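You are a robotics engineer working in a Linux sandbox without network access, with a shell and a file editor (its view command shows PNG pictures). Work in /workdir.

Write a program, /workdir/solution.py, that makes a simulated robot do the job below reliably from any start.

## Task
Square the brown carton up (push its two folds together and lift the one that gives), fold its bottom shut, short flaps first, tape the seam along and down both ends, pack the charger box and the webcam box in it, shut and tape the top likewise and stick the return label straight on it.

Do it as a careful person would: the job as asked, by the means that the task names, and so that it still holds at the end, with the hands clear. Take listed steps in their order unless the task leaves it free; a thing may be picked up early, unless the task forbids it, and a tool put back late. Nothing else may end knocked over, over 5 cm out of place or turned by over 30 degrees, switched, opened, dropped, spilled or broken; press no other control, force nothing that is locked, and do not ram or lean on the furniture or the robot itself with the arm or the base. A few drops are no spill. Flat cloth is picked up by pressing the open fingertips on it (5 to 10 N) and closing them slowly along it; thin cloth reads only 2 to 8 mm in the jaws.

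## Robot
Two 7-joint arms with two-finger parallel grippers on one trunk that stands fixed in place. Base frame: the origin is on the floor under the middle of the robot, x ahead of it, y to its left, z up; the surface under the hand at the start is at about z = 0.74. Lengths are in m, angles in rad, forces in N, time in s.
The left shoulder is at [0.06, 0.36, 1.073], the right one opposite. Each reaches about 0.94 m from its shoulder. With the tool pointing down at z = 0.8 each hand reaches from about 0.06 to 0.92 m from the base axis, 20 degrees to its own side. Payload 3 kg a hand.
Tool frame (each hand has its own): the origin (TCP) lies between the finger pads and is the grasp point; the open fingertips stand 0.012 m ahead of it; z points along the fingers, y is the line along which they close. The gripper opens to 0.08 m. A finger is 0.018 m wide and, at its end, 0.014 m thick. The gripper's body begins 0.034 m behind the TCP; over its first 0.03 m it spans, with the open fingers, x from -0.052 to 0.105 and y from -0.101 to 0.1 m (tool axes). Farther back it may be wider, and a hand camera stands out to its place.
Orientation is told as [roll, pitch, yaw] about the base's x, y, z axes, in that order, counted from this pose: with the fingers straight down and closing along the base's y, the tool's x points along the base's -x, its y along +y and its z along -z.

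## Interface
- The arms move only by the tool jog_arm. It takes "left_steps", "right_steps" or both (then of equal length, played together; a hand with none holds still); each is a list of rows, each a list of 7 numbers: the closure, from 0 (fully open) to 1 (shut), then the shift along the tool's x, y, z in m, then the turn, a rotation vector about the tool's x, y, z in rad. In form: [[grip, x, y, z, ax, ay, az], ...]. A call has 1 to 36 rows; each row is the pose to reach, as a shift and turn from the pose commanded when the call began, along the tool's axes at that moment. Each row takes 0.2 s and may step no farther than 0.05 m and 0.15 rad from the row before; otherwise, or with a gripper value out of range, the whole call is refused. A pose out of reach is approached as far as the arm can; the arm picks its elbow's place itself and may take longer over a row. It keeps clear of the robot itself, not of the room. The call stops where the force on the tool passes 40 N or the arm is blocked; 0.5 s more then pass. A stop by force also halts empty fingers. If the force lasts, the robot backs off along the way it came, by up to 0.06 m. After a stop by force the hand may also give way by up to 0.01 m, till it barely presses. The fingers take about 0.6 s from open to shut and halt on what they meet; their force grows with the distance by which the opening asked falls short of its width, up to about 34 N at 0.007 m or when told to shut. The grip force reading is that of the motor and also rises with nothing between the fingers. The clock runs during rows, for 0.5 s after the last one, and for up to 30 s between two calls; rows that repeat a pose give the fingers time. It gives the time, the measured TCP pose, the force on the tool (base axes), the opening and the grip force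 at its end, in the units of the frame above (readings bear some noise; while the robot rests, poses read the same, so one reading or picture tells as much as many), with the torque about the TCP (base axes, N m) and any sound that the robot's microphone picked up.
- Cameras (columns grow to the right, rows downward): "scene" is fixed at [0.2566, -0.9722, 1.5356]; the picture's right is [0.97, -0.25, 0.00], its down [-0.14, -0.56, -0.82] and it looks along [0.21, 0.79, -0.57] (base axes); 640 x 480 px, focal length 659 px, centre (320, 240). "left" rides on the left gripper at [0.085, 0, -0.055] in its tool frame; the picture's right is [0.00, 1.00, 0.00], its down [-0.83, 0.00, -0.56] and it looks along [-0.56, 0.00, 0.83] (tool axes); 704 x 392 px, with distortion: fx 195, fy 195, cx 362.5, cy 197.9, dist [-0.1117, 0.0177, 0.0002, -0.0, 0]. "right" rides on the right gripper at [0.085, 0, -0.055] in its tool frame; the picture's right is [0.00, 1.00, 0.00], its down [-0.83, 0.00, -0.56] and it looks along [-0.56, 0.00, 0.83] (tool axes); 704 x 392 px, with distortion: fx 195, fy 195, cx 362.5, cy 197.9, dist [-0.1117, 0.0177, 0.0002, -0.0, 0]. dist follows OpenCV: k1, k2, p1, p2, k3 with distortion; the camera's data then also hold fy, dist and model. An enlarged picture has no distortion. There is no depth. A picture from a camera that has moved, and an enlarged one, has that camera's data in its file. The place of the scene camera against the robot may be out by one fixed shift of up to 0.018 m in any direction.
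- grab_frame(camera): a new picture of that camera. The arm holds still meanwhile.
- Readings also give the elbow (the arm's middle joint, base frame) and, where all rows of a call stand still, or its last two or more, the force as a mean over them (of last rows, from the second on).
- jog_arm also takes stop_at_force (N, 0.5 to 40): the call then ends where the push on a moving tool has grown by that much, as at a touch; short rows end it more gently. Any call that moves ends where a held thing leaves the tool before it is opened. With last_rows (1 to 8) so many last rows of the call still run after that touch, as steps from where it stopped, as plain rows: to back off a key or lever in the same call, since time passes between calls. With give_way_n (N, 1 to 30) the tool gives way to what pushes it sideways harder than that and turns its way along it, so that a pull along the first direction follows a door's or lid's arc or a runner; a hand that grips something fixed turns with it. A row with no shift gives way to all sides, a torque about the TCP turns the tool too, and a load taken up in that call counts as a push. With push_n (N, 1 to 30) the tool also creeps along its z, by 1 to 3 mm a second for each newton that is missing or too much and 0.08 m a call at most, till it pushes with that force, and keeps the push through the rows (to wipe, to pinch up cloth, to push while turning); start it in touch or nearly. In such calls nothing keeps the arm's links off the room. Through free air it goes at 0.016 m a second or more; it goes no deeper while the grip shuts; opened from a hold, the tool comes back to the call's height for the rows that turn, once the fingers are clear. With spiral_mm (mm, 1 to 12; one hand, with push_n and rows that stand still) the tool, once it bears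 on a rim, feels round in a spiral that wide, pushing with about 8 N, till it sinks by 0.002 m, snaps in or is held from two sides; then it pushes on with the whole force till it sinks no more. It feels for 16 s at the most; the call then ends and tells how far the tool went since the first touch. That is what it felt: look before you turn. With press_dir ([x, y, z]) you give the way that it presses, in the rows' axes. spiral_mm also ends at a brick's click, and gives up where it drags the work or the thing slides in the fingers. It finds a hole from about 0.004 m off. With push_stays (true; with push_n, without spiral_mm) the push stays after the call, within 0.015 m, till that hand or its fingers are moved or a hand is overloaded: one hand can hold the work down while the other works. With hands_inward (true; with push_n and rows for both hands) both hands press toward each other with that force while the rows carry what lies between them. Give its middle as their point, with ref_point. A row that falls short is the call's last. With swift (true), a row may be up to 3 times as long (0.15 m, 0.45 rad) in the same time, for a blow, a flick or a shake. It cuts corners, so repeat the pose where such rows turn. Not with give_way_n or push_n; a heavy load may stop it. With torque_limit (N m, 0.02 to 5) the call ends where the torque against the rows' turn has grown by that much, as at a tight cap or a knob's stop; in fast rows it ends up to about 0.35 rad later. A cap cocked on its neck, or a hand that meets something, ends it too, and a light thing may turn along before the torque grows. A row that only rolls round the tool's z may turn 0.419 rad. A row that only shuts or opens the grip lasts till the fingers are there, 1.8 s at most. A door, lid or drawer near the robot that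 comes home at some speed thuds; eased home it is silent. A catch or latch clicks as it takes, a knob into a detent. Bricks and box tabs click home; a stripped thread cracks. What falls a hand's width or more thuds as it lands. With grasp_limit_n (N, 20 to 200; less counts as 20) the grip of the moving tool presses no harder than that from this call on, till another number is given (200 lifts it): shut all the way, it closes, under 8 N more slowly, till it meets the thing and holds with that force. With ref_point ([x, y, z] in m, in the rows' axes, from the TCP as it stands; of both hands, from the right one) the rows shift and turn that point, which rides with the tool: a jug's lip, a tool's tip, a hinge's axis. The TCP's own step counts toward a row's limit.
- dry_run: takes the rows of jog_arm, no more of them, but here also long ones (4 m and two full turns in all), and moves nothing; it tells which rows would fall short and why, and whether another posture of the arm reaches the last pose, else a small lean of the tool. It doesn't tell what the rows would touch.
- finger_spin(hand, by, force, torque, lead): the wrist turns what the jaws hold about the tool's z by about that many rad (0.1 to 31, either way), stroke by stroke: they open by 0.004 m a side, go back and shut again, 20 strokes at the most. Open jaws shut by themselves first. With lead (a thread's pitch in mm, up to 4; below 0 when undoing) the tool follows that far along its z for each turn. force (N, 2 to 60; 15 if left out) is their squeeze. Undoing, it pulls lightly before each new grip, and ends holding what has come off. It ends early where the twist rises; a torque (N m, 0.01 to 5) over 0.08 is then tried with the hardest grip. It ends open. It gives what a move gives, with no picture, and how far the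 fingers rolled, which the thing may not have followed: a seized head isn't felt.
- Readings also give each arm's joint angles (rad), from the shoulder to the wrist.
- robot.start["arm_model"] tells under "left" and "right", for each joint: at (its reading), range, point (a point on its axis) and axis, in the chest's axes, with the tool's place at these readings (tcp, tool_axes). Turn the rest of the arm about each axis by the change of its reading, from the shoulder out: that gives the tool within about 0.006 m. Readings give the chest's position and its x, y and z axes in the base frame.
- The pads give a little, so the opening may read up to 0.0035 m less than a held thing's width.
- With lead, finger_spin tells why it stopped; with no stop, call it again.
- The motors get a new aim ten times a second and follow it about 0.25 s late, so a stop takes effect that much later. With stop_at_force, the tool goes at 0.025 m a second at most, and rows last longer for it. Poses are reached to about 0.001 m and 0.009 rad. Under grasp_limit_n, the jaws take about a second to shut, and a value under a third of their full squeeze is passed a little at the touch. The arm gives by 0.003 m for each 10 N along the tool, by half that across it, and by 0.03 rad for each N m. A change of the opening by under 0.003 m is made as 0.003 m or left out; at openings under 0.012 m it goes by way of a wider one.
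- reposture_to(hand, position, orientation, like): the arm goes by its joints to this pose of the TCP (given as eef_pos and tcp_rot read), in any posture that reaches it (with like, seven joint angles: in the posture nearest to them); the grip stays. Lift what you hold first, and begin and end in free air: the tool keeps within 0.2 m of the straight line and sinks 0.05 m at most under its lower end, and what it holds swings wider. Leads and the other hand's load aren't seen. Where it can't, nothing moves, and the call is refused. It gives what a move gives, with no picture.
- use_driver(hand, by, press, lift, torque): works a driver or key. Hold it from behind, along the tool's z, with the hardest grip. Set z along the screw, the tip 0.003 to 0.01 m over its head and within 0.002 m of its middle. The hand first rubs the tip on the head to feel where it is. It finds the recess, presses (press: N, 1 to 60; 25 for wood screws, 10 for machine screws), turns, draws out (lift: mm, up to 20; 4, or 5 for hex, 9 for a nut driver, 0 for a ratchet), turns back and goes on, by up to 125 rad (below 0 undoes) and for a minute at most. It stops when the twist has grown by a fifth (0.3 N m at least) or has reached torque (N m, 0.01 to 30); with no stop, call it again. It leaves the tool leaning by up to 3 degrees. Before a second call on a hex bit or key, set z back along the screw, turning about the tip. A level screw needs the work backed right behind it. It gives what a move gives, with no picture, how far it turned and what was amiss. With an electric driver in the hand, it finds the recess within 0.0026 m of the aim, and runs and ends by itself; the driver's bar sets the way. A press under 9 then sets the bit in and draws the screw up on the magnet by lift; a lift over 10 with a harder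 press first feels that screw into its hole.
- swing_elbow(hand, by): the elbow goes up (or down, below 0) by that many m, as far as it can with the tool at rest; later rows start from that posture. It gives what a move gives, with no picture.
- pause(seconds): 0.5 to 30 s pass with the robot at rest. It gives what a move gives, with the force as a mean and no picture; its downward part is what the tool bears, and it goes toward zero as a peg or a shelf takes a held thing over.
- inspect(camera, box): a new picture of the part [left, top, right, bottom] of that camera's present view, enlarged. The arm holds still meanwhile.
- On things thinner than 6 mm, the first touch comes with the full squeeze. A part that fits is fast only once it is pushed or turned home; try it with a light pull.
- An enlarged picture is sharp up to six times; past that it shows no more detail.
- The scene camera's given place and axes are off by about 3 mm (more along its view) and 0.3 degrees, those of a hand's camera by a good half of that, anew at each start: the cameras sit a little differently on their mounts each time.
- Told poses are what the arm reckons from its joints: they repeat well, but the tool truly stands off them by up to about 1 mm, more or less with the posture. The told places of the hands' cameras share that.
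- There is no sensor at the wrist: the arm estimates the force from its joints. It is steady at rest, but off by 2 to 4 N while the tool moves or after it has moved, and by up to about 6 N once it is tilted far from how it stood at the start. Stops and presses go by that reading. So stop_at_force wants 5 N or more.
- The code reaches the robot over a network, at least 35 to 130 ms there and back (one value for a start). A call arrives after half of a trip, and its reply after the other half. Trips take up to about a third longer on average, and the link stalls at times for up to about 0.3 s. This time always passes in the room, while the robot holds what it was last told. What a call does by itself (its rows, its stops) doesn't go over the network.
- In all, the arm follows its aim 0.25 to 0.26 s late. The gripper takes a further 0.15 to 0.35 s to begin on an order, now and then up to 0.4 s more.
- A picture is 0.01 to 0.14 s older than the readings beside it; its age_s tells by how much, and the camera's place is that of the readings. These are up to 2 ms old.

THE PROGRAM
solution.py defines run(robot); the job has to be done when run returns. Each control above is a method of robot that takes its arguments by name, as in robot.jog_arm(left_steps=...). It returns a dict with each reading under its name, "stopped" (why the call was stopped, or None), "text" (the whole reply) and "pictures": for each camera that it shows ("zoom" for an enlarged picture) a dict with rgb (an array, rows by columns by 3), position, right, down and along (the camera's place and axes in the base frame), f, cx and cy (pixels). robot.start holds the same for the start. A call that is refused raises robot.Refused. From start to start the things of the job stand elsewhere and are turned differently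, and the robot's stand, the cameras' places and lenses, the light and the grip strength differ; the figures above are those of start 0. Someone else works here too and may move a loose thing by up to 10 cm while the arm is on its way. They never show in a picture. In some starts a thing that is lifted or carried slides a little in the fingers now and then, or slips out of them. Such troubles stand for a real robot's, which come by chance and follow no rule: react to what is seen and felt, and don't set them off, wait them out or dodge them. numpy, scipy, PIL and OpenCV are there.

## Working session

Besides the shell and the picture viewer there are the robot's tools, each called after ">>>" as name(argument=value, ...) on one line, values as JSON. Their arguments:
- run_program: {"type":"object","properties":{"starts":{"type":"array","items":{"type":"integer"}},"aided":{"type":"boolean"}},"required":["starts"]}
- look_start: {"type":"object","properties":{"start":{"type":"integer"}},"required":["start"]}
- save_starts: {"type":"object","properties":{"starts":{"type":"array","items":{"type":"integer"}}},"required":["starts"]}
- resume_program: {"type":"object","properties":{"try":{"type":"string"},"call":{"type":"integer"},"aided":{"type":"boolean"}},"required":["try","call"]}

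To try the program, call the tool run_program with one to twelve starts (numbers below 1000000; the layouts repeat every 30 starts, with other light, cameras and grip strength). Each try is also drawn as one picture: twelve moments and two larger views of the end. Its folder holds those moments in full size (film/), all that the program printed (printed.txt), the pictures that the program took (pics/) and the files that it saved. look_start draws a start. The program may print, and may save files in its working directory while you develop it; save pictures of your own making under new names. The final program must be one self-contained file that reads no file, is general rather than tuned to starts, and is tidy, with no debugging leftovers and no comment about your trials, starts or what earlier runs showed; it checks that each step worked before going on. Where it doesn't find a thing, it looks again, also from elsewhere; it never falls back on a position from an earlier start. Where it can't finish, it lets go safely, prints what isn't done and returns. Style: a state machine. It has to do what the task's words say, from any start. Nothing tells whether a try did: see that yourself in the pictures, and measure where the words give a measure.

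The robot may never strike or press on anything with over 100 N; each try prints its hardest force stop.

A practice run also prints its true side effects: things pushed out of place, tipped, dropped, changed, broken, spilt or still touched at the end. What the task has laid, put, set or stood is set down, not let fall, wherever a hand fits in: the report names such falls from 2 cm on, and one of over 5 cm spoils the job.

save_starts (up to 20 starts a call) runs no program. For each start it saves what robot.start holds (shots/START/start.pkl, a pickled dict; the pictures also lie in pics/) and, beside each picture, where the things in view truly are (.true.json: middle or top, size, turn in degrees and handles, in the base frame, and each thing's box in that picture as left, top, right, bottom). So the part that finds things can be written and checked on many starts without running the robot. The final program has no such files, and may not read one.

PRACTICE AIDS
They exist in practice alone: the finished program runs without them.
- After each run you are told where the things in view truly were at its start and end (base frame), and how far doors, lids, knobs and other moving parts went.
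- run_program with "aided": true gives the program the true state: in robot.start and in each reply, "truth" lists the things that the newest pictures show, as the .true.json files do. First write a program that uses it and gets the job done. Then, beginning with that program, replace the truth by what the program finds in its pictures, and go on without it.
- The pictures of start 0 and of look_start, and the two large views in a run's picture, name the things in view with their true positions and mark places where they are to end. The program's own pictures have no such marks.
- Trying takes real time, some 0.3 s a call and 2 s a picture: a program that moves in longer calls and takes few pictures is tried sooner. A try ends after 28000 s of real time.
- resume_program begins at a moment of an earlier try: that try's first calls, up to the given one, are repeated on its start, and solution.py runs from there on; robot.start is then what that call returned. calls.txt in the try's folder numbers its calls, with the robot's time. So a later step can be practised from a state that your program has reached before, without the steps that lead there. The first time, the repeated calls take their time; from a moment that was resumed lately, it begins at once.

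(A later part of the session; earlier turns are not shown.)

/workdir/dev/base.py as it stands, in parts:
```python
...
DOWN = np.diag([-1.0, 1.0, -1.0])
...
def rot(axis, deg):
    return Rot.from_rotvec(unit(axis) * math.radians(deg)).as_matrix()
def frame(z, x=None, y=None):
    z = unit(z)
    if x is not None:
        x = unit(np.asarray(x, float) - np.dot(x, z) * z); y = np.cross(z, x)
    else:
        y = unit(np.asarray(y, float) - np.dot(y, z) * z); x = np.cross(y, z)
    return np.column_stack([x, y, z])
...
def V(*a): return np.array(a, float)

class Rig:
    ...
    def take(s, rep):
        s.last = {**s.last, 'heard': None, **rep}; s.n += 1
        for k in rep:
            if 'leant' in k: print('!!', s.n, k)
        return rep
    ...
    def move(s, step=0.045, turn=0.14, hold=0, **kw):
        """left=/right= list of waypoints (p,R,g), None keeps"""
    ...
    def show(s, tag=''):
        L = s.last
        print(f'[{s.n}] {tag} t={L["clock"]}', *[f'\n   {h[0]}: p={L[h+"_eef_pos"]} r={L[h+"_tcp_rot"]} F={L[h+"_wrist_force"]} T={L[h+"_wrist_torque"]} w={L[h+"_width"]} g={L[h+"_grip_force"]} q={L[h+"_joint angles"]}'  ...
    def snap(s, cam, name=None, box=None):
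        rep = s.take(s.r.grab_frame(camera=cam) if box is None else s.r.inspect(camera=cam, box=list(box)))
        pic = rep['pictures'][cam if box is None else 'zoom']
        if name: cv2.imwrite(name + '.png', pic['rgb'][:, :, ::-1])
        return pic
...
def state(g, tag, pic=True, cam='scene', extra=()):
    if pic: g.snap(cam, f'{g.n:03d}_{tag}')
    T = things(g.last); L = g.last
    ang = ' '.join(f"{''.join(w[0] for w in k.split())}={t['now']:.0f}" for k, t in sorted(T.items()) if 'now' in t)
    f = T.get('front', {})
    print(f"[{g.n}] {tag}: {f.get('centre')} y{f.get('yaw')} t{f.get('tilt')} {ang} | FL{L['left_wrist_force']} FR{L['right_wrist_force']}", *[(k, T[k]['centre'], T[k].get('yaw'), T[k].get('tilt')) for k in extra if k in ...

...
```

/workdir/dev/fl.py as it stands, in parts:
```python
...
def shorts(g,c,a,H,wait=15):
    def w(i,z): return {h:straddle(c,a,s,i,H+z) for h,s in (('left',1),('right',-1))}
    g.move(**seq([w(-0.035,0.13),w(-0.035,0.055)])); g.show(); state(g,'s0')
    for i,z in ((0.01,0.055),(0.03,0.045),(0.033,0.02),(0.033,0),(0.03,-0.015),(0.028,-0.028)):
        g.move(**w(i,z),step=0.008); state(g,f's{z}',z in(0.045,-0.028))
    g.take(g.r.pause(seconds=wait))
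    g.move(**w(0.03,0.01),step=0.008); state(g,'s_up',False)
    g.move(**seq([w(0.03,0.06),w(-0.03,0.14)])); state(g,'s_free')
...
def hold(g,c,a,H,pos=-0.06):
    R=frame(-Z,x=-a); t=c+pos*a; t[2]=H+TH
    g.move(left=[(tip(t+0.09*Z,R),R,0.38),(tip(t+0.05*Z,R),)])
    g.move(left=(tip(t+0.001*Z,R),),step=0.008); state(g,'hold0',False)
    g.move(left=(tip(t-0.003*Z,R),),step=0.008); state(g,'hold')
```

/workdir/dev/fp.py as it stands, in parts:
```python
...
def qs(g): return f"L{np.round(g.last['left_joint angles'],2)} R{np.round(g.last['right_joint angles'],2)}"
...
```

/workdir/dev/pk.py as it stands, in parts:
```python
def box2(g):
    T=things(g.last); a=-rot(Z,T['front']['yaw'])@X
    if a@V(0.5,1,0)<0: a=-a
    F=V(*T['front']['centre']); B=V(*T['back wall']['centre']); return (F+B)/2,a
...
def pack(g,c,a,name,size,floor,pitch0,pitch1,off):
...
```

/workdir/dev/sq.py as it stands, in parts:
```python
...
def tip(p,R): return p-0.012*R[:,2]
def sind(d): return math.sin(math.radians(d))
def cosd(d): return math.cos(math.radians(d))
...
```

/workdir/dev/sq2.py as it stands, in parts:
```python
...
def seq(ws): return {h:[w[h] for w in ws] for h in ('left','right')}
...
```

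```bash
cd /workdir; cat dev/fl.py dev/tp.py dev/fp.py dev/pk.py dev/e8.py; tail -5 runs/031_start16/calls.txt
```

```text
def box(g):
    """centre of the standing carton, its length axis (to the left)"""
    T=things(g.last); F=V(*T['front']['centre']); I=V(*T['inside']['top']) if 'inside' in T else None
    a=-rot(Z,T['front']['yaw'])@X
    if a@V(0.5,1,0)<0: a=-a
    f=np.cross(a,Z); sg=1 if I is None else np.sign((I-F)@f)
    c=F+sg*0.0765*f; return c,a
def straddle(c,a,side,inside,z,swing=15,lean=5):
    """inner fingertip `inside` the end wall's hinge, at height z"""
    f=np.cross(a,Z); R=rot(f,side*-lean)@rot(Z,-side*swing)@frame(-Z,y=a)
    t=c+side*(0.11-inside)*a; t[2]=z
    return tip(t+side*0.047*R[:,1],R),R,0.0
def shorts(g,c,a,H,wait=15):
    def w(i,z): return {h:straddle(c,a,s,i,H+z) for h,s in (('left',1),('right',-1))}
    g.move(**seq([w(-0.035,0.13),w(-0.035,0.055)])); g.show(); state(g,'s0')
    for i,z in ((0.01,0.055),(0.03,0.045),(0.033,0.02),(0.033,0),(0.03,-0.015),(0.028,-0.028)):
        g.move(**w(i,z),step=0.008); state(g,f's{z}',z in(0.045,-0.028))
    g.take(g.r.pause(seconds=wait))
    g.move(**w(0.03,0.01),step=0.008); state(g,'s_up',False)
    g.move(**seq([w(0.03,0.06),w(-0.03,0.14)])); state(g,'s_free')
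def carry(g,c,a,c2,a2,tipz):
    def w(c,a,z,grip):
        f=np.cross(a,Z); R=frame(-Z,y=a)
        return {h:(V(*(c+s*0.11175*a-s*0.04*f)[:2],tipz+z),R,grip) for h,s in (('left',1),('right',-1))}
    g.move(**seq([w(c,a,0.05,0.4),w(c,a,-0.014,0.4)]))
    g.move(**w(c,a,-0.014,1.0)); state(g,'pinch',False); print(g.last['left_width'],g.last['right_width'])
    g.move(**seq([w(c+(c2-c)*u,unit(a+(a2-a)*u),-0.008,1.0) for u in np.linspace(0,1,7)]+[w(c2,a2,-0.014,1.0)]),step=0.02); state(g,'carried',False)
    g.move(**w(c2,a2,-0.014,0.4))
    g.move(**w(c2,a2,0.05,0.4))
def longs(g,c,a,H,wait=10):
    f=np.cross(a,Z)
    def w(lat,z,lean=30):
        o={}
        for h,s in (('left',-1),('right',1)):
            R=frame(-s*f*sind(lean)-Z*cosd(lean),x=s*f); t=c+s*lat*f; t[2]=H+z
            o[h]=(tip(t+0.008*R[:,0],R),R,1.0)
        return o
    g.move(left=(g.cmd['left'][0]+0.05*a+0.03*Z,),right=(g.cmd['right'][0]-0.05*a+0.03*Z,))
    up=w(0.105,0.14); g.move(left=(c-0.1*f+0.14*a+(H+0.16-c[2])*Z,*up['left'][1:]),right=[(c+0.05*f-0.16*a+(H+0.16-c[2])*Z,rot(Z,60)@DOWN),(c+0.1*f-0.12*a+(H+0.16-c[2])*Z,*up['right'][1:])])
    g.move(**seq([up,w(0.105,0.06)])); g.show(); state(g,'l0')
    arc=lambda p:(lambda s:w(0.075-s*sind(p)+TH*cosd(p),s*cosd(p)+TH*sind(p)))(np.interp(p,[0,90],[0.058,0.04]))
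    for ps in ((0,10,20),(30,45,60),(75,90)):
        g.move(**seq([arc(p) for p in ps]),step=0.008); state(g,f'l{ps[-1]}',ps[-1]==90)
    g.take(g.r.pause(seconds=wait))
    g.move(**seq([w(0.05,0.03),w(0.08,0.09)]),step=0.012); state(g,'l_free')
def hold(g,c,a,H,pos=-0.06):
    R=frame(-Z,x=-a); t=c+pos*a; t[2]=H+TH
    g.move(left=[(tip(t+0.09*Z,R),R,0.38),(tip(t+0.05*Z,R),)])
    g.move(left=(tip(t+0.001*Z,R),),step=0.008); state(g,'hold0',False)
    g.move(left=(tip(t-0.003*Z,R),),step=0.008); state(g,'hold')
def gunpose(roller,t,beta,ug=0.04,dl=0):
    b=math.radians(beta); u=-(math.cos(b)*Z+math.sin(b)*t); tz=np.cross(t,Z); w=-tz; v=np.cross(w,u)
    p=roller-(0.233-ug)*u+0.034*v
    return p,frame(tz*cosd(dl)+u*sind(dl),x=-u)
def pickgun(g,h,yaw,dl=0,ug=0.04):
    u=rot(Z,yaw)@X; R=frame(-Z*cosd(dl)+u*sind(dl),x=-u); p=h+ug*u
    g.move(right=[(p-0.15*R[:,2],R,0.3),(p-0.05*R[:,2],)])
    g.move(right=(p,),step=0.02)
    g.move(right=(None,None,1.0))
    g.move(right=(p+0.03*Z,),step=0.01)
    g.move(right=(p+0.25*Z,))
def tst(g,tag,pic=None):
    hd=g.last.get('heard')
    if pic: g.snap(pic,f'{g.n:03d}_{tag}')
    T=things(g.last); f=T.get('front',{})
    print(f"[{g.n}] {tag} {f.get('centre')} {f.get('yaw')} R{g.last['right_wrist_force']} L{g.last['left_wrist_force']}",hd or '')
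def repost(g,h,p,R,like):
    rep=g.take(g.r.reposture_to(hand=h,position=[float(x) for x in p],orientation=[float(x) for x in Rot.from_matrix(R@DOWN).as_euler('xyz')],like=[float(x) for x in like]))
    g.cmd[h]=g.pose(h) if rep['stopped'] else (p,R)
    if rep['stopped']: print('STOPPED repost',rep['stopped'])
def clamp2(c,a,side,r,d,gap):
    f=np.cross(a,Z); R=frame(-side*a,x=cosd(r)*Z+sind(r)*f)@rot(Y,-d)
    return c+side*(0.1135+gap+0.008*abs(sind(d)))*a-0.012*R[:,2],R
def both2(c,a,r,d,gap,grip=0.55): return {h:(*clamp2(c,a,s,r,d,gap),grip) for h,s in (('left',1),('right',-1))}
def qs(g): return f"L{np.round(g.last['left_joint angles'],2)} R{np.round(g.last['right_joint angles'],2)}"
def flip(g,c,a,c2,a2,r0=15,d0=40,d1=-46):
    c=V(c[0],c[1],TZ+0.105); c2=V(c2[0],c2[1],TZ+0.0755)
    g.move(**seq([both2(c+0.13*Z,a,r0,d0,0.03)])); print(qs(g))
    g.move(**seq([both2(c,a,r0,d0,0.02)])); print(qs(g)); state(g,'pre')
    gap=0.003
    while gap>-0.012:
        gap-=0.0015; g.move(**both2(c,a,r0,d0,gap),step=0.004)
        fl,fr=g.force('left')@a,-g.force('right')@a; print(f'gap {gap:.4f} {fl:.0f} {fr:.0f}',end='; ')
        if (fl+fr)/2>11: break
    top=V(c2[0],c2[1],TZ+0.16)
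    g.move(**seq([both2(c+0.02*Z,a,r0,d0,gap),both2((c+top)/2,unit(a+a2),r0,d0,gap),both2(top,a2,r0,d0,gap)]),step=0.015,turn=0.08); state(g,'up',False); print(qs(g))
    for us in ((1,2,3,4),(5,6,7,8),(9,10,11,12)):
        g.move(**seq([both2(top,a2,r0-15*k,(d0 if k<6 else -d1)*cosd(15*k),gap) for k in us]),step=0.015,turn=0.1); state(g,f'r{us[-1]}',us[-1]!=4); print(qs(g))
    g.move(**both2(c2+0.01*Z,a2,r0-180,d1,gap),step=0.01); g.move(**both2(c2,a2,r0-180,d1,gap),step=0.003); state(g,'down')
    g.move(**both2(c2,a2,r0-180,d1,0.015),step=0.005)
    g.move(**both2(c2+0.2*Z,a2,r0-180,d1,0.04)); state(g,'free'); print(qs(g))
def box2(g):
    T=things(g.last); a=-rot(Z,T['front']['yaw'])@X
    if a@V(0.5,1,0)<0: a=-a
    F=V(*T['front']['centre']); B=V(*T['back wall']['centre']); return (F+B)/2,a
def spread(g,c,a,H,top=90,wait=6,lean=22):
    f=np.cross(a,Z)
    def w(lat,z):
        o={}
        for h,s in (('left',-1),('right',1)):
            R=frame(-s*f*sind(lean)-Z*cosd(lean),x=s*f); t=c+s*lat*f; t[2]=H+z
            o[h]=(tip(t-0.008*R[:,0],R),R,1.0)
        return o
    up=w(0.062,0.11); hi=(H+0.16-c[2])*Z
    g.move(left=(c-0.1*f+0.17*a+hi,*up['left'][1:]),right=[(c+0.05*f-0.2*a+hi,rot(Z,60)@DOWN),(c+0.1*f-0.14*a+hi,*up['right'][1:])])
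    g.move(**seq([up,w(0.062,0.062)])); print(qs(g)); state(g,'p0')
    arc=lambda p:w(0.072+0.06*sind(p),0.062*cosd(p))
    for ps in ((0,10,20,30),(45,60),(75,top)):
        g.move(**seq([arc(p) for p in ps]),step=0.008); state(g,f'p{ps[-1]}',ps[-1]==top)
    g.take(g.r.pause(seconds=wait))
    g.move(**seq([arc(60),arc(30),w(0.1,0.11)]),step=0.015); state(g,'p_free')
    g.move(left=(g.cmd['left'][0]+0.17*a+0.03*Z,),right=[(c+0.1*f-0.14*a+hi,),(c-0.25*a+hi,rot(Z,60)@DOWN)])
def pack(g,c,a,name,size,floor,pitch0,pitch1,off):
    f=np.cross(a,Z); T=things(g.last)[name]; b=V(*T['centre']); u=rot(Z,T['yaw'])@X
    if u@V(-1,0.3,0)<0: u=-u
    Rp=lambda u,p: frame(-Z*cosd(p)+u*sind(p),x=u)
    R=Rp(u,pitch0); p=b-off*u; p[2]=TZ+size[2]-0.002
    g.move(left=[(p+0.25*Z,R,0.0),(p+0.04*Z,)]); g.move(left=(p,),step=0.01); g.move(left=(None,None,1.0)); g.move(left=(p+0.25*Z,)); print('w',g.last['left_width'],g.force('left'))
    R=Rp(-f,pitch1); q=c+0.011*f; q[2]=TZ+0.24
    g.move(left=(q,R)); f0=g.force('left')
    for z in floor:
        q=q.copy(); q[2]=TZ+z; g.move(left=(q,),step=0.01); state(g,f'z{z}',z==floor[-1],extra=[name])
        if (g.force('left')-f0)[2]>6: break
    g.snap('left',f'{g.n:03d}_in')
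    g.move(left=(None,None,0.1)); state(g,'rel',False,extra=[name]); print(g.last.get('heard'))
    q=q.copy(); q[2]=TZ+0.22; g.move(left=(q,),step=0.02); state(g,'out',cam='left',extra=[name])
def run(robot):
    g=Rig(robot)
    g.move(left=(V(0.45,0.1,1.05),DOWN,0.0),right=[(V(0.47,-0.33,1.05),rot(Z,-40)@DOWN,0.0),(V(0.45,-0.33,1.05),DOWN,0.0)]); state(g,'go',False)
    c,a=box2(g); c2=V(0.44,-0.12,c[2]); a2=rot(Z,-30)@Y
    carry(g,c,a,c2,a2,0.918); c,a=box2(g); print(c,a)
    spread(g,c,a,0.8455)
    c,a=box2(g); print(c,a)
    g.snap('left')
    pack(g,c,a,'charger box',(0.125,0.054,0.036),(0.14,0.11,0.095,0.085,0.08,0.075,0.07,0.065),27,10,0.018)
198 360.8 s grab_frame
199 360.9 s grab_frame
200 362.1 s jog_arm
201 364.3 s jog_arm
202 364.4 s grab_frame
```

```bash
cd /workdir; cat dev/e5.py dev/e6.py dev/e7.py; cat dev/kin.py dev/col.py
```

```text
def run(robot):
    g=Rig(robot)
    T=things(robot.start); F=V(*T['front']['centre']); a=-rot(Z,T['front']['yaw'])@X
    square(g,F,a)
    T=things(g.last); F=V(*T['front']['centre']); a=-rot(Z,T['front']['yaw'])@X
    turn1(g,F,a,V(0.48,-0.12,0),Y)
def run(robot):
    g=Rig(robot)
    g.move(left=(V(0.45,0.1,1.1),DOWN,0.0),right=(V(0.45,-0.33,1.1),DOWN,0.0)); state(g,'go')
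    c,a=box(g); c2=V(0.44,-0.12,c[2]); a2=rot(Z,-30)@Y
    carry(g,c,a,c2,a2,0.989); c,a=box(g); print(c,a)
    shorts(g,c,a,0.9135)
    c,a=box(g); print(c,a)
    longs(g,c,a,0.917)
    g.move(right=(V(0.45,-0.42,1.05),rot(Z,60)@DOWN))
    c,a=box(g); print(c,a)
    hold(g,c,a,0.917)
    g.show()
def run(robot):
    g=Rig(robot); g.grip['left']=0.38
    c=V(0.439,-0.119,0.9205); a=V(0.5,0.866,0); t=-a; DL=15; f=np.cross(a,Z)
    gp=lambda s,z,b: gunpose(c+s*a+z*Z,t,b,0.04,DL)
    g.cmd['right']=gp(-0.08,0.008,35)
    g.move(left=(g.cmd['left'][0]-0.004*Z,),step=0.004); tst(g,'hold')
    for s,z,b in ((-0.105,0.007,48),(-0.116,0.006,50),(-0.123,0.001,50),(-0.122,-0.006,50),(-0.117,-0.012,50),(-0.116,-0.02,50),(-0.116,-0.03,50),(-0.116,-0.04,50),(-0.116,-0.05,50),(-0.116,-0.06,50),(-0.116,-0.07,50),(-0.117,-0.07,44),(-0.118,-0.07,41),(-0.118,-0.07,38)):
        g.move(right=gp(s,z,b),step=0.005,turn=0.05); tst(g,f'{s},{z},{b}')
    g.move(right=gp(-0.16,-0.07,41),step=0.005,turn=0.05); tst(g,'off')
    g.move(right=gp(-0.22,0.05,30),step=0.02,turn=0.05)
    u=rot(Z,2)@X; R=frame(-Z*cosd(DL)+u*sind(DL),x=-u); p=V(0.413,-0.445,0.769)+0.04*u
    g.move(right=[(p+0.3*Z,rot(Z,40)@R),(p+0.2*Z,R),(p+0.03*Z,)],turn=0.1)
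    g.move(right=(p,),step=0.005); g.move(right=(None,None,0.3)); g.move(right=(p+0.15*Z,)); g.show()
    tst(g,'put','scene')
    g.move(left=(g.cmd['left'][0]+0.1*Z,))
    for h,s in (('left',1),('right',-1)):
        g.move(**{h:(c+s*0.2*a+0.06*Z,frame(-Z,x=-X),0.0)}); tst(g,'end'+h,h)
import pickle, numpy as np, math
from base import *
ST=pickle.load(open('/workdir/shots/16/start.pkl','rb'))
CH=np.array([0,0,1.073])
class Arm:
    def __init__(s,h):
        m=ST['arm_model'][h]; s.h=h
        s.at=np.array(m['at']); s.rng=np.array(m['range']); s.P=np.array(m['point'])+CH; s.A=np.array([unit(a) for a in m['axis']])
        s.tcp=np.array(m['tcp'])+CH; U,_,Vt=np.linalg.svd(np.array(m['tool_axes']).T); s.R=U@Vt
        s.K=[np.array([[0,-a[2],a[1]],[a[2],0,-a[0]],[-a[1],a[0],0]]) for a in s.A]
    def fk(s,q):
        R=np.eye(3); t=np.zeros(3); P=[];A=[]
        for i in range(7):
            P.append(R@s.P[i]+t); A.append(R@s.A[i]); d=q[i]-s.at[i]; K=s.K[i]
            Ri=np.eye(3)+math.sin(d)*K+(1-math.cos(d))*K@K
            t=t+R@(s.P[i]-Ri@s.P[i]); R=R@Ri
        return R@s.tcp+t,R@s.R,np.array(P),np.array(A)
    def ik(s,p,R,q,it=60,marg=0.05,center=0.0):
        q=np.array(q,float); lo=s.rng[:,0]+marg; hi=s.rng[:,1]-marg; mid=(lo+hi)/2
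        for k in range(it):
            pp,RR,P,A=s.fk(q); e=np.r_[p-pp,0.3*Rot.from_matrix(R@RR.T).as_rotvec()]
            if np.linalg.norm(e)<2e-4 and (center==0 or k>8): return q,True
            J=np.vstack([np.cross(A,pp-P).T,0.3*A.T]); free=np.ones(7)
            for _ in range(3):
                Jf=J*free; Ji=Jf.T@np.linalg.inv(Jf@Jf.T+1e-4*np.eye(6)); dq=Ji@e
                if center and k<8: dq+=(np.eye(7)-Ji@Jf)@(-center*free*((q-mid)/(hi-mid))**5)
                bad=((q<=lo)&(dq<0))|((q>=hi)&(dq>0))
                if not (bad&(free>0)).any(): break
                free[bad]=0
            dq*=min(1,0.3/max(1e-9,np.abs(dq).max())); q=np.clip(q+dq,lo,hi)
        return q,False
    def margin(s,q): return float(np.min(np.minimum(q-s.rng[:,0],s.rng[:,1]-q)))
    def track(s,poses,q,center=0.05):
        Q=[]
        for p,R in poses:
            q2,ok=s.ik(p,R,q,center=center)
            if not ok or (Q and np.abs(q2-q).max()>0.9): return None
            q=q2; Q.append(q)
        return np.array(Q)
    def search(s,poses,n=30,seed=0):
        rs=np.random.RandomState(seed); out=[]
        for k in range(n):
            q,ok=s.ik(*poses[0],rs.uniform(s.rng[:,0],s.rng[:,1])*0.8+0.2*s.rng.mean(1))
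            if not ok: continue
            for _ in range(4): q,ok=s.ik(*poses[0],q,center=0.3)
            Q=s.track(poses,q)
            if Q is not None:
                el=np.array([s.fk(x)[2][3] for x in Q])
                out.append((min(s.margin(x) for x in Q),Q,el))
        return sorted(out,key=lambda t:-t[0])
def dense(ws,step=0.03,turn=0.15):
    out=[ws[0]]
    for (p0,R0),(p1,R1) in zip(ws,ws[1:]):
        rv=Rot.from_matrix(R0.T@R1).as_rotvec(); n=max(1,int(np.ceil(max(np.linalg.norm(p1-p0)/step,np.linalg.norm(rv)/turn))))
        out+=[(p0+(p1-p0)*j/n,R0@Rot.from_rotvec(rv*j/n).as_matrix()) for j in range(1,n+1)]
    return out
np.set_printoptions(precision=2,suppress=True,linewidth=150)
def rv(a,t): return Rot.from_rotvec(np.asarray(t)[...,None]*a).as_matrix()
def sp1(a,u,v):
    u=u-(u@a)[...,None]*a; v=v-(v@a)[...,None]*a
    return np.arctan2(np.cross(u,v)@a,(u*v).sum(-1))
def sp2(a1,a2,u,v,sg):
    # R(a1,t1) R(a2,t2) u = v
    c=a1@a2; al=(c*(u@a2)-v@a1)/(c*c-1); be=(c*(v@a1)-u@a2)/(c*c-1); n=np.cross(a1,a2)
    with np.errstate(invalid='ignore'): ga=sg*np.sqrt(((u*u).sum(-1)-al**2-be**2-2*al*be*c)/(n@n))
    z=al[...,None]*a1+be[...,None]*a2+ga[...,None]*n
    return sp1(a1,z,v),sp1(a2,u,z)
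def mv(R,x): return np.einsum('...ij,...j->...i',R,x)
def allik(s,p,R,n=240):
    q7=np.linspace(*s.rng[6],n); A=s.A; ps=s.P[0]; pw=s.P[4]
    Rg=R@s.R.T; tg=p-Rg@s.tcp; R7=rv(A[6],-(q7-s.at[6])); t7=s.P[6]-mv(R7,s.P[6])
    Rr=Rg@R7; tr=mv(Rg,t7)+tg; W=mv(Rr,pw)+tr; d=np.linalg.norm(W-ps,axis=1)
    u=pw-s.P[3]; v=ps-s.P[3]; a=A[3]; up=u-(u@a)*a; vp=v-(v@a)*a; t0=sp1(a,u,v)
    with np.errstate(invalid='ignore'): ac=np.arccos((up@up+vp@vp-(d*d-((u-v)@a)**2))/(2*np.linalg.norm(up)*np.linalg.norm(vp)))
    out=[];Wo=[];Eo=[]
    for s4 in (1,-1):
        t4=t0+s4*ac; ok=np.isfinite(t4); t4=np.nan_to_num(t4); R4=rv(a,t4)
        y=mv(R4.transpose(0,2,1),ps-s.P[3])+s.P[3]-pw; x=mv(Rr.transpose(0,2,1),ps-tr)-pw
        for s5 in (1,-1):
            t5,t6=sp2(A[4],A[5],x,y,s5); ok2=ok&np.isfinite(t5); t5=np.nan_to_num(t5); t6=np.nan_to_num(t6)
            R123=Rr@(R4@rv(A[4],t5)@rv(A[5],t6)).transpose(0,2,1)
            for s1 in (1,-1):
                t1,t2=sp2(A[0],A[1],np.tile(A[2],(n,1)),mv(R123,A[2]),s1); ok3=ok2&np.isfinite(t1); t1=np.nan_to_num(t1); t2=np.nan_to_num(t2)
                R3=(rv(A[0],t1)@rv(A[1],t2)).transpose(0,2,1)@R123; t3=sp1(A[2],np.tile(A[3],(n,1)),mv(R3,A[3]))
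                q=np.column_stack([t1,t2,t3,t4,t5,t6,q7-s.at[6]])+s.at
                mid=s.rng.mean(1); q=(q-mid+np.pi)%(2*np.pi)-np.pi+mid
                k=ok3&np.all((q>s.rng[:,0])&(q<s.rng[:,1]),1)
                out.append(q[k]); Wo.append(W[k]); Eo.append((mv(R123,s.P[3]-ps)+ps)[k])
    return np.vstack(out),np.vstack(Wo),np.vstack(Eo)
def score(s,q,W,E):
    m=np.minimum(q-s.rng[:,0],s.rng[:,1]-q).min(1)
    base=np.linalg.norm((W-s.P[0])[:,:2],axis=1)
    m=np.minimum(m,np.where(W[:,2]<1.17,(base-0.15)*10,9)); m=np.minimum(m,(W[:,2]-0.83)*10); m=np.minimum(m,(E[:,2]-0.9)*10)
    side=1 if s.h=='left' else -1
    return np.minimum(m,(E[:,1]*side-0.08)*5)
def best_path(s,poses,jump=0.45,q0=None):
    prev=None;H=[]
    for i,(p,R) in enumerate(poses):
        q,W,E=allik(s,p,R)
        if len(q)==0: return -9,i,None
        m=score(s,q,W,E)
        if prev is None:
            val=m if q0 is None else np.where(np.abs(q-q0).max(1)<jump,m,-9); bk=None
        else:
            D=np.abs(q[:,None]-prev[0][None]).max(2); C=np.where(D<jump,prev[1][None]-1e-3*D,-9); bk=C.argmax(1); val=np.minimum(m,C.max(1))
        if val.max()<-8: return -9,i,None
        prev=(q,val); H.append((q,E,bk))
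    j=val.argmax(); sc=val[j]; Q=[];EE=[]
    for q,E,bk in H[::-1]:
        Q.append(q[j]);EE.append(E[j])
        if bk is not None: j=bk[j]
    return sc,np.array(Q[::-1]),np.array(EE[::-1])
from kin import *
def line(p,q,r,n): return [(*(p+(q-p)*k/max(n-1,1)),r) for k in range(n)]
def hand_spheres(gap=0.08):
    s=[]
    for y in np.linspace(-0.075,0.075,6): s+=[(0,y,-0.062,0.030),(0,y,-0.08,0.032)]
    for sg in (1,-1): s+=[(0,sg*(gap/2+0.007),0.003,0.01),(0,sg*(gap/2+0.012),-0.02,0.013)]
    s+=[(-0.036,0,-0.068,0.018),(-0.036,0,-0.095,0.02),(-0.055,0,-0.125,0.025),(0.085,0,-0.055,0.022),(0.06,0,-0.075,0.012),(0.04,0,-0.095,0.012)]
    s+=[(0,0,z,0.047) for z in (-0.13,-0.17,-0.21,-0.25)]
    return np.array(s)
def place(S,p,R): return np.c_[S[:,:3]@R.T+p,S[:,3]]
def arm_spheres(arm,q):
    p,R,P,A=arm.fk(q); S,E,W=P[0],P[3],P[4]
    u=A[2]*np.sign(A[2]@(E-S)); f=A[4]*np.sign(A[4]@(W-E))
    s=line(S-0.3*Z,S,0.075,5)+line(S-0.06*A[1],S+0.06*A[1],0.065,2)+line(S+0.1*u,S+0.29*u,0.063,4)+line(E-0.06*A[3],E+0.06*A[3],0.062,2)
    s+=line(W-0.36*f,W-0.2*f,0.06,4)+line(W-0.15*f,W-0.06*f,0.05,2)+line(W-0.06*A[5],W+0.06*A[5],0.055,3)+line(W-0.1*f-0.06*A[5],W-0.1*f+0.06*A[5],0.04,2)
    return np.array(s)
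def gun_spheres():
    s=[(u,0,0,0.018) for u in np.linspace(-0.05,0.05,5)]+[(0.233,-0.034,w,0.013) for w in (-0.015,0.015)]+[(0.2,-0.02,0,0.022)]
    s+=[(0.125+0.036*math.cos(t),0.017+0.036*math.sin(t),0,0.03) for t in np.linspace(0,2*math.pi,9)[:-1]]
    return np.array(s)
def gunframe(roller,t,beta):
    b=math.radians(beta); u=-(math.cos(b)*Z+math.sin(b)*t); w=-np.cross(t,Z); v=np.cross(w,u)
    return roller-0.233*u+0.034*v,np.column_stack([u,v,w])
def dist(A,B): return (np.linalg.norm(A[:,None,:3]-B[None,:,:3],axis=2)-A[:,None,3]-B[None,:,3]).min()
def leaf_clear(S,c=V(0.759,-0.13,0),f=X):
    d=(S[:,:3]-c)@f; side=np.abs((S[:,:3]-c)@np.cross(Z,f))-0.21
    a=V(-0.078,0.74); b=V(0.07,1.023); P=np.c_[d,S[:,2]]; k=np.clip((P-a)@(b-a)/((b-a)@(b-a)),0,1)
    e=np.linalg.norm(P-a-k[:,None]*(b-a),axis=1)
    return (np.hypot(e,np.maximum(side,0))-S[:,3]).min()
def options(arm,p,R,gap=0.08,extra=None,n=60,marg=0.25):
    q,W,E=allik(arm,p,R,n); m=score(arm,q,W,E); k=np.where((m>marg)&(q[:,1]>-0.9)&(np.abs(q[:,2])<1.7))[0]
    H=place(hand_spheres(gap),p,R)
    if extra is not None: H=np.vstack([H,extra])
    if len(k)>10: k=k[np.linspace(0,len(k)-1,10).astype(int)]
    return [(m[i],q[i],np.vstack([arm_spheres(arm,q[i]),H])) for i in k]
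```

```bash
cd /workdir; cat > dev/e9.py <<'EOF'
def longs2(g,c,a,H,wait=10):
    f=np.cross(a,Z)
    def w(lat,z,lean=30):
        o={}
        for h,s in (('left',-1),('right',1)):
            R=frame(-s*f*sind(lean)-Z*cosd(lean),x=s*f); t=c+s*lat*f; t[2]=H+z
            o[h]=(tip(t+0.008*R[:,0],R),R,1.0)
        return o
    g.move(left=(g.cmd['left'][0]+0.05*a+0.03*Z,),right=(g.cmd['right'][0]-0.05*a+0.03*Z,))
    up=w(0.15,0.12); g.move(left=(c-0.1*f+0.14*a+(H+0.16-c[2])*Z,*up['left'][1:]),right=[(c+0.05*f-0.16*a+(H+0.16-c[2])*Z,rot(Z,60)@DOWN),(c+0.1*f-0.12*a+(H+0.16-c[2])*Z,*up['right'][1:])])
    g.move(**seq([up,w(0.15,0.04)])); print(qs(g)); state(g,'l0')
    g.move(**seq([w(0.13,0.04),w(0.11,0.048)]),step=0.008); state(g,'l1')
    arc=lambda p:(lambda s:w(0.075-s*sind(p)+TH*cosd(p),s*cosd(p)+TH*sind(p)))(np.interp(p,[0,90],[0.058,0.04]))
    for ps in ((-15,0,10,20),(30,45,60),(75,90)):
        g.move(**seq([arc(p) for p in ps]),step=0.008); state(g,f'l{ps[-1]}',ps[-1]==90)
    g.take(g.r.pause(seconds=wait))
    g.move(**seq([w(0.05,0.03),w(0.08,0.09)]),step=0.012); state(g,'l_free')
def run(robot):
    g=Rig(robot); g.snap('scene')
    c,a=box2(g); print(c,a)
    pack(g,c,a,'webcam box',(0.095,0.05,0.04),(0.14,0.11,0.095,0.09,0.086,0.083,0.08),10,10,0.011)
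    g.move(right=[(V(0.40,-0.33,1.02),rot(Z,-30)@DOWN,0.0)],left=(c+0.12*a+0.22*Z,))
    shorts(g,c,a,0.842)
    c,a=box2(g); print(c,a)
    longs2(g,c,a,0.8455)
    g.move(right=(V(0.45,-0.42,1.05),rot(Z,60)@DOWN))
    c,a=box2(g); print(c,a)
    hold(g,c,a,0.8455,0.02)
    g.show()
EOF
cat dev/base.py dev/sq.py dev/sq2.py dev/fl.py dev/tp.py dev/fp.py dev/pk.py dev/e9.py > solution.py; cat shots/16/pics/*scene.true.json | head -c 3000
```

```text
{"time_s": 0.0, "things": [{"name": "brown carton", "centre": [0.47, -0.055, 0.742], "size": [0.22, 0.101, 0.004], "yaw": -90.0, "tilt": 0, "foot_top_z": [0.74, 0.743]}, {"name": "charger box", "centre": [0.385, 0.165, 0.758], "size": [0.125, 0.054, 0.036], "yaw": -86.0, "tilt": 0, "foot_top_z": [0.74, 0.776], "box": [220, 215, 272, 271]}, {"name": "brown carton inside", "top": [0.425, -0.055, 0.818], "size": [0.208, 0.138], "yaw": -90.0}, {"name": "webcam box", "centre": [0.491, 0.202, 0.76], "size": [0.095, 0.05, 0.04], "yaw": 108.0, "tilt": 0, "foot_top_z": [0.74, 0.78], "box": [265, 197, 314, 241]}, {"name": "return label", "centre": [0.65, 0.185, 0.815], "size": [0.076, 0.114, 0.0], "yaw": -90.0, "tilt": 0, "foot_top_z": [0.814, 0.816], "box": [330, 168, 397, 197]}, {"name": "carton leaflet", "centre": [0.759, -0.13, 0.882], "size": [0.42, 0.155, 0.283], "yaw": -90.0, "tilt": 0, "foot_top_z": [0.74, 1.023], "box": [401, 99, 640, 386]}, {"name": "brown carton back top flap", "centre": [0.559, -0.205, 0.751], "handles": [[0.589, -0.205, 0.751]], "moves": "turns", "axis": [0.0, 1.0, 0.0], "pivot": [0.521, -0.205, 0.751], "now": 0.0, "shut_open": [90.0, 0.0], "box": [376, 295, 499, 407]}, {"name": "brown carton front top flap", "centre": [0.559, -0.055, 0.742], "handles": [[0.589, -0.055, 0.742]], "moves": "turns", "axis": [0.0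, -1.0, 0.0], "pivot": [0.521, -0.055, 0.742], "now": 0.0, "shut_open": [90.0, 0.0], "box": [371, 252, 411, 308]}, {"name": "brown carton back wall", "centre": [0.47, -0.205, 0.751], "moves": "turns", "axis": [-1.0, 0.0, 0.0], "pivot": [0.47, -0.315, 0.749], "now": 178.0, "shut_open": [90.0, 0.0], "box": [319, 307, 457, 439]}, {"name": "brown carton left top flap", "centre": [0.555, -0.02, 0.748], "handles": [[0.585, -0.02, 0.748]], "moves": "turns", "axis": [0.0, 1.0, -0.03], "pivot": [0.517, -0.02, 0.748], "now": 0.0, "shut_open": [90.0, 0.0], "box": [334, 250, 411, 308]}, {"name": "label feeder", "centre": [0.676, 0.185, 0.777], "size": [0.12, 0.118, 0.075], "yaw": -90.0, "tilt": 0, "foot_top_z": [0.74, 0.815], "box": [338, 162, 413, 228]}, {"name": "brown carton right top flap", "centre": [0.555, -0.24, 0.744], "handles": [[0.585, -0.24, 0.744]], "moves": "turns", "axis": [0.0, -1.0, 0.03], "pivot": [0.517, -0.24, 0.744], "now": -0.0, "shut_open": [90.0, 0.0], "box": [456, 390, 496, 409]}, {"name": "brown carton left wall", "centre": [0.47, -0.02, 0.748], "moves": "turns", "axis": [-1.0, 0.0, 0.0], "pivot": [0.47, -0.095, 0.749], "now": 2.0, "shut_open": [90.0, 0.0], "box": [285, 260, 373, 326]}, {"name": "brown carton right wall", "centre": [0.47, -0.24, 0.744], "moves": "turns", "axis": [-1.0, 0.0, 0.0], "pivot": [0.47, -0.165, 0.743], "now": 2.0, "shut_open": [90.0, 0.0], "box": [393, 412, 454, 439]}, {"name": "brown carton back bottom flap", "centre": [0.381, -0.205, 0.751], "handles": [[0.351, -0.24, 0.751]], "moves": "turns", "axis": [0.0, -1.0, 0.0], "pivot": [0.419, -0.205, 0.751], "now": 0.0, "shut_open": [90.
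```

>>> resume_program(try="runs/031_start16", call=202, aided=true)

```text
start 16: the program ran to its end; ended at 458 s after 52 calls; force stops 0; side effects: return carton back top is still touched; return carton front top is still touched; picture: runs/032_start16/film.png
truly, at the start (base frame, m): brown carton middle [0.47, -0.055, 0.742], turned -90.0 degrees; charger box middle [0.385, 0.165, 0.758], turned -86.0 degrees; brown carton inside top [0.425, -0.055, 0.818], turned -90.0 degrees; webcam box middle [0.491, 0.202, 0.76], turned 108.0 degrees; return label middle [0.65, 0.185, 0.815], turned -90.0 degrees; carton leaflet middle [0.759, -0.13, 0.882], turned -90.0 degrees; brown carton back top flap middle [0.559, -0.205, 0.751], turned to 0.0 degrees (shut 90.0, open 0.0); brown carton front top flap middle [0.559, -0.055, 0.742], turned to 0.0 degrees (shut 90.0, open 0.0); brown carton back wall middle [0.47, -0.205, 0.751], turned to 178.0 degrees (shut 90.0, open 0.0); brown carton left top flap middle [0.555, -0.02, 0.748], turned to 0.0 degrees (shut 90.0, open 0.0); label feeder middle [0.676, 0.185, 0.777], turned -90.0 degrees; brown carton right top flap middle [0.555, -0.24, 0.744], turned to -0.0 degrees (shut 90.0, open 0.0); brown carton left wall middle [0.47, -0.02, 0.748], turned to 2.0 degrees (shut 90.0, open 0.0); brown carton right wall middle [0.47, -0.24, 0.744], turned to 2.0 degrees (shut 90.0, open 0.0); brown carton back bottom flap middle [0.381, -0.205, 0.751], turned to 0.0 degrees (shut 90.0, open 0.0); brown carton front bottom flap middle [0.381, -0.055, 0.742], turned to 0.0 degrees (shut 90.0, open 0.0)
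truly, at the end (base frame, m): brown carton middle [0.515, -0.161, 0.793], turned -120.0 degrees; charger box middle [0.451, -0.123, 0.763], turned -30.0 degrees; webcam box middle [0.45, -0.123, 0.801], turned 150.0 degrees; return label middle [0.65, 0.185, 0.815], turned -90.0 degrees; brown carton front top flap middle [0.483, -0.142, 0.846], turned to 87.4 degrees (shut 90.0, open 0.0); brown carton back top flap middle [0.415, -0.104, 0.846], turned to 88.3 degrees (shut 90.0, open 0.0); brown carton left top flap middle [0.486, -0.059, 0.841], turned to 89.6 degrees (shut 90.0, open 0.0); brown carton right top flap middle [0.412, -0.187, 0.841], turned to 89.6 degrees (shut 90.0, open 0.0); brown carton back wall middle [0.382, -0.084, 0.795], turned to 90.4 degrees (shut 90.0, open 0.0); brown carton left wall middle [0.505, -0.026, 0.794], turned to 89.6 degrees (shut 90.0, open 0.0); brown carton left bottom flap middle [0.485, -0.059, 0.747], turned to 89.6 degrees (shut 90.0, open 0.0); brown carton front bottom flap middle [0.482, -0.142, 0.742], turned to 88.7 degrees (shut 90.0, open 0.0); brown carton back bottom flap middle [0.414, -0.103, 0.743], turned to 88.8 degrees (shut 90.0, open 0.0); brown carton right bottom flap middle [0.411, -0.186, 0.747], turned to 89.6 degrees (shut 90.0, open 0.0); brown carton right wall middle [0.392, -0.219, 0.794], turned to 89.6 degrees (shut 90.0, open 0.0); carton leaflet middle [0.759, -0.13, 0.882], turned -90.0 degrees
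truly, parts that move: brown carton back top flap turns from 90 (shut) to 0 (open) degrees: 0 at the start, -93.4 to 90.3 on the way, 88.3 at the end; brown carton front top flap turns from 90 (shut) to 0 (open) degrees: 0 at the start, -87.7 to 90.3 on the way, 87.4 at the end; brown carton back wall turns from 90 (shut) to 0 (open) degrees: 178 at the start, 90.4 to 178 on the way, 90.4 at the end; brown carton left top flap turns from 90 (shut) to 0 (open) degrees: 0 at the start, 0 to 139.2 on the way, 89.6 at the end; brown carton right top flap turns from 90 (shut) to 0 (open) degrees: -0 at the start, -0.1 to 146.3 on the way, 89.6 at the end; brown carton left wall turns from 90 (shut) to 0 (open) degrees: 2 at the start, 2 to 89.6 on the way, 89.6 at the end; brown carton right wall turns from 90 (shut) to 0 (open) degrees: 2 at the start, 2 to 89.6 on the way, 89.6 at the end; brown carton back bottom flap turns from 90 (shut) to 0 (open) degrees: 0 at the start, 0 to 88.8 on the way, 88.8 at the end
-2.1, 6.0] FR[1.2, 3.8, 7.5]
[27] s-0.015: [0.513, -0.159, 0.794] y-120.0 t90 bbf=88 btf=-53 bw=90 fbf=88 ftf=-50 lbf=90 ltf=119 lw=90 rbf=90 rtf=125 rw=90 | FL[-2.7, -1.5, 3.9] FR[1.2, 5.7, 8.1]
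[29] s-0.028: [0.512, -0.158, 0.796] y-120.0 t91 bbf=88 btf=-53 bw=90 fbf=88 ftf=-50 lbf=90 ltf=139 lw=90 rbf=90 rtf=146 rw=90 | FL[2.0, -2.8, 5.4] FR[0.9, 3.1, 5.4]
[31] s_up: [0.513, -0.16, 0.792] y-120.0 t88 bbf=88 btf=-53 bw=90 fbf=88 ftf=-50 lbf=90 ltf=84 lw=90 rbf=90 rtf=89 rw=90 | FL[0.1, -2.0, -1.3] FR[0.6, 2.2, -0.5]
[33] s_free: [0.513, -0.16, 0.792] y-120.0 t88 btf=-53 bw=90 ftf=-50 lbf=90 ltf=84 lw=90 rbf=90 rtf=89 rw=90 | FL[-0.5, 0.6, -1.1] FR[0.2, 1.8, 0.1]
[ 0.4465 -0.122   0.7945] [0.5       0.8660254 0.       ]
L[-0.76 -0.37  2.08  2.67  0.95 -0.1  -0.08] R[-0.14  0.49  0.35  1.89  0.19  1.2  -2.51]
[38] l0: [0.513, -0.16, 0.792] y-120.0 t88 bbf=88 btf=-53 bw=90 fbf=88 ftf=-50 lbf=90 ltf=84 lw=90 rbf=90 rtf=89 rw=90 | FL[1.8, 0.5, 0.6] FR[1.2, 3.6, -0.6]
[40] l1: [0.514, -0.16, 0.793] y-120.0 t89 bbf=88 btf=-34 bw=90 fbf=88 ftf=-30 lbf=90 ltf=84 lw=90 rbf=90 rtf=89 rw=90 | FL[-2.7, 0.2, 2.0] FR[1.1, 1.6, -1.2]
[41] l20: [0.513, -0.16, 0.796] y-120.0 t92 bbf=88 btf=22 bw=90 fbf=88 ftf=18 lbf=90 ltf=84 lw=90 rbf=90 rtf=89 rw=90 | FL[-2.3, 0.6, 1.2] FR[3.3, 1.8, 2.3]
[42] l60: [0.513, -0.16, 0.796] y-120.0 t92 bbf=88 btf=57 bw=90 fbf=88 ftf=57 lbf=90 ltf=88 lw=90 rbf=90 rtf=89 rw=90 | FL[0.4, 0.6, 5.8] FR[0.9, 1.7, 5.7]
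[44] l90: [0.515, -0.161, 0.794] y-120.0 t90 bbf=88 btf=90 bw=90 fbf=88 ftf=90 lbf=90 ltf=90 lw=90 rbf=90 rtf=90 rw=90 | FL[6.6, -2.7, 15.4] FR[-5.9, 3.8, 20.1]
[47] l_free: [0.516, -0.162, 0.792] y-120.0 t89 bbf=89 btf=52 bw=90 fbf=89 ftf=53 lbf=90 ltf=87 lw=90 rbf=90 rtf=89 rw=90 | FL[2.7, 0.8, -1.0] FR[1.3, 2.8, 0.2]
[ 0.4495 -0.1235  0.794 ] [0.5       0.8660254 0.       ]
[50] hold0: [0.515, -0.161, 0.793] y-120.0 t89 bbf=89 btf=84 bw=90 fbf=89 ftf=83 lbf=90 ltf=89 lw=90 rbf=90 rtf=89 rw=90 | FL[2.4, -1.9, 6.2] FR[-0.7, 0.8, 3.1]
[52] hold: [0.515, -0.161, 0.793] y-120.0 t89 bbf=89 btf=88 bw=90 fbf=89 ftf=87 lbf=90 ltf=90 lw=90 rbf=90 rtf=90 rw=90 | FL[-0.1, -0.3, 6.7] FR[0.4, 1.1, 2.6]
[52]  t=458.0 
   l: p=[0.4597, -0.1068, 0.8617] r=[-0.007, -0.002, 1.051] F=[-0.1, -0.3, 6.7] T=[0.24, 0.09, -0.1] w=0.0489 g=0.0 q=[-1.271, -0.96, 1.995, 1.901, 1.045, 1.033, 1.3] 
   r: p=[0.4497, -0.4201, 1.0502] r=[0.0, 0.005, 1.044] F=[0.4, 1.1, 2.6] T=[-0.06, -0.14, -0.08] w=0.0 g=24.3 q=[-0.485, -0.468, 0.319, 2.58, 0.162, 1.018, -1.328]
```

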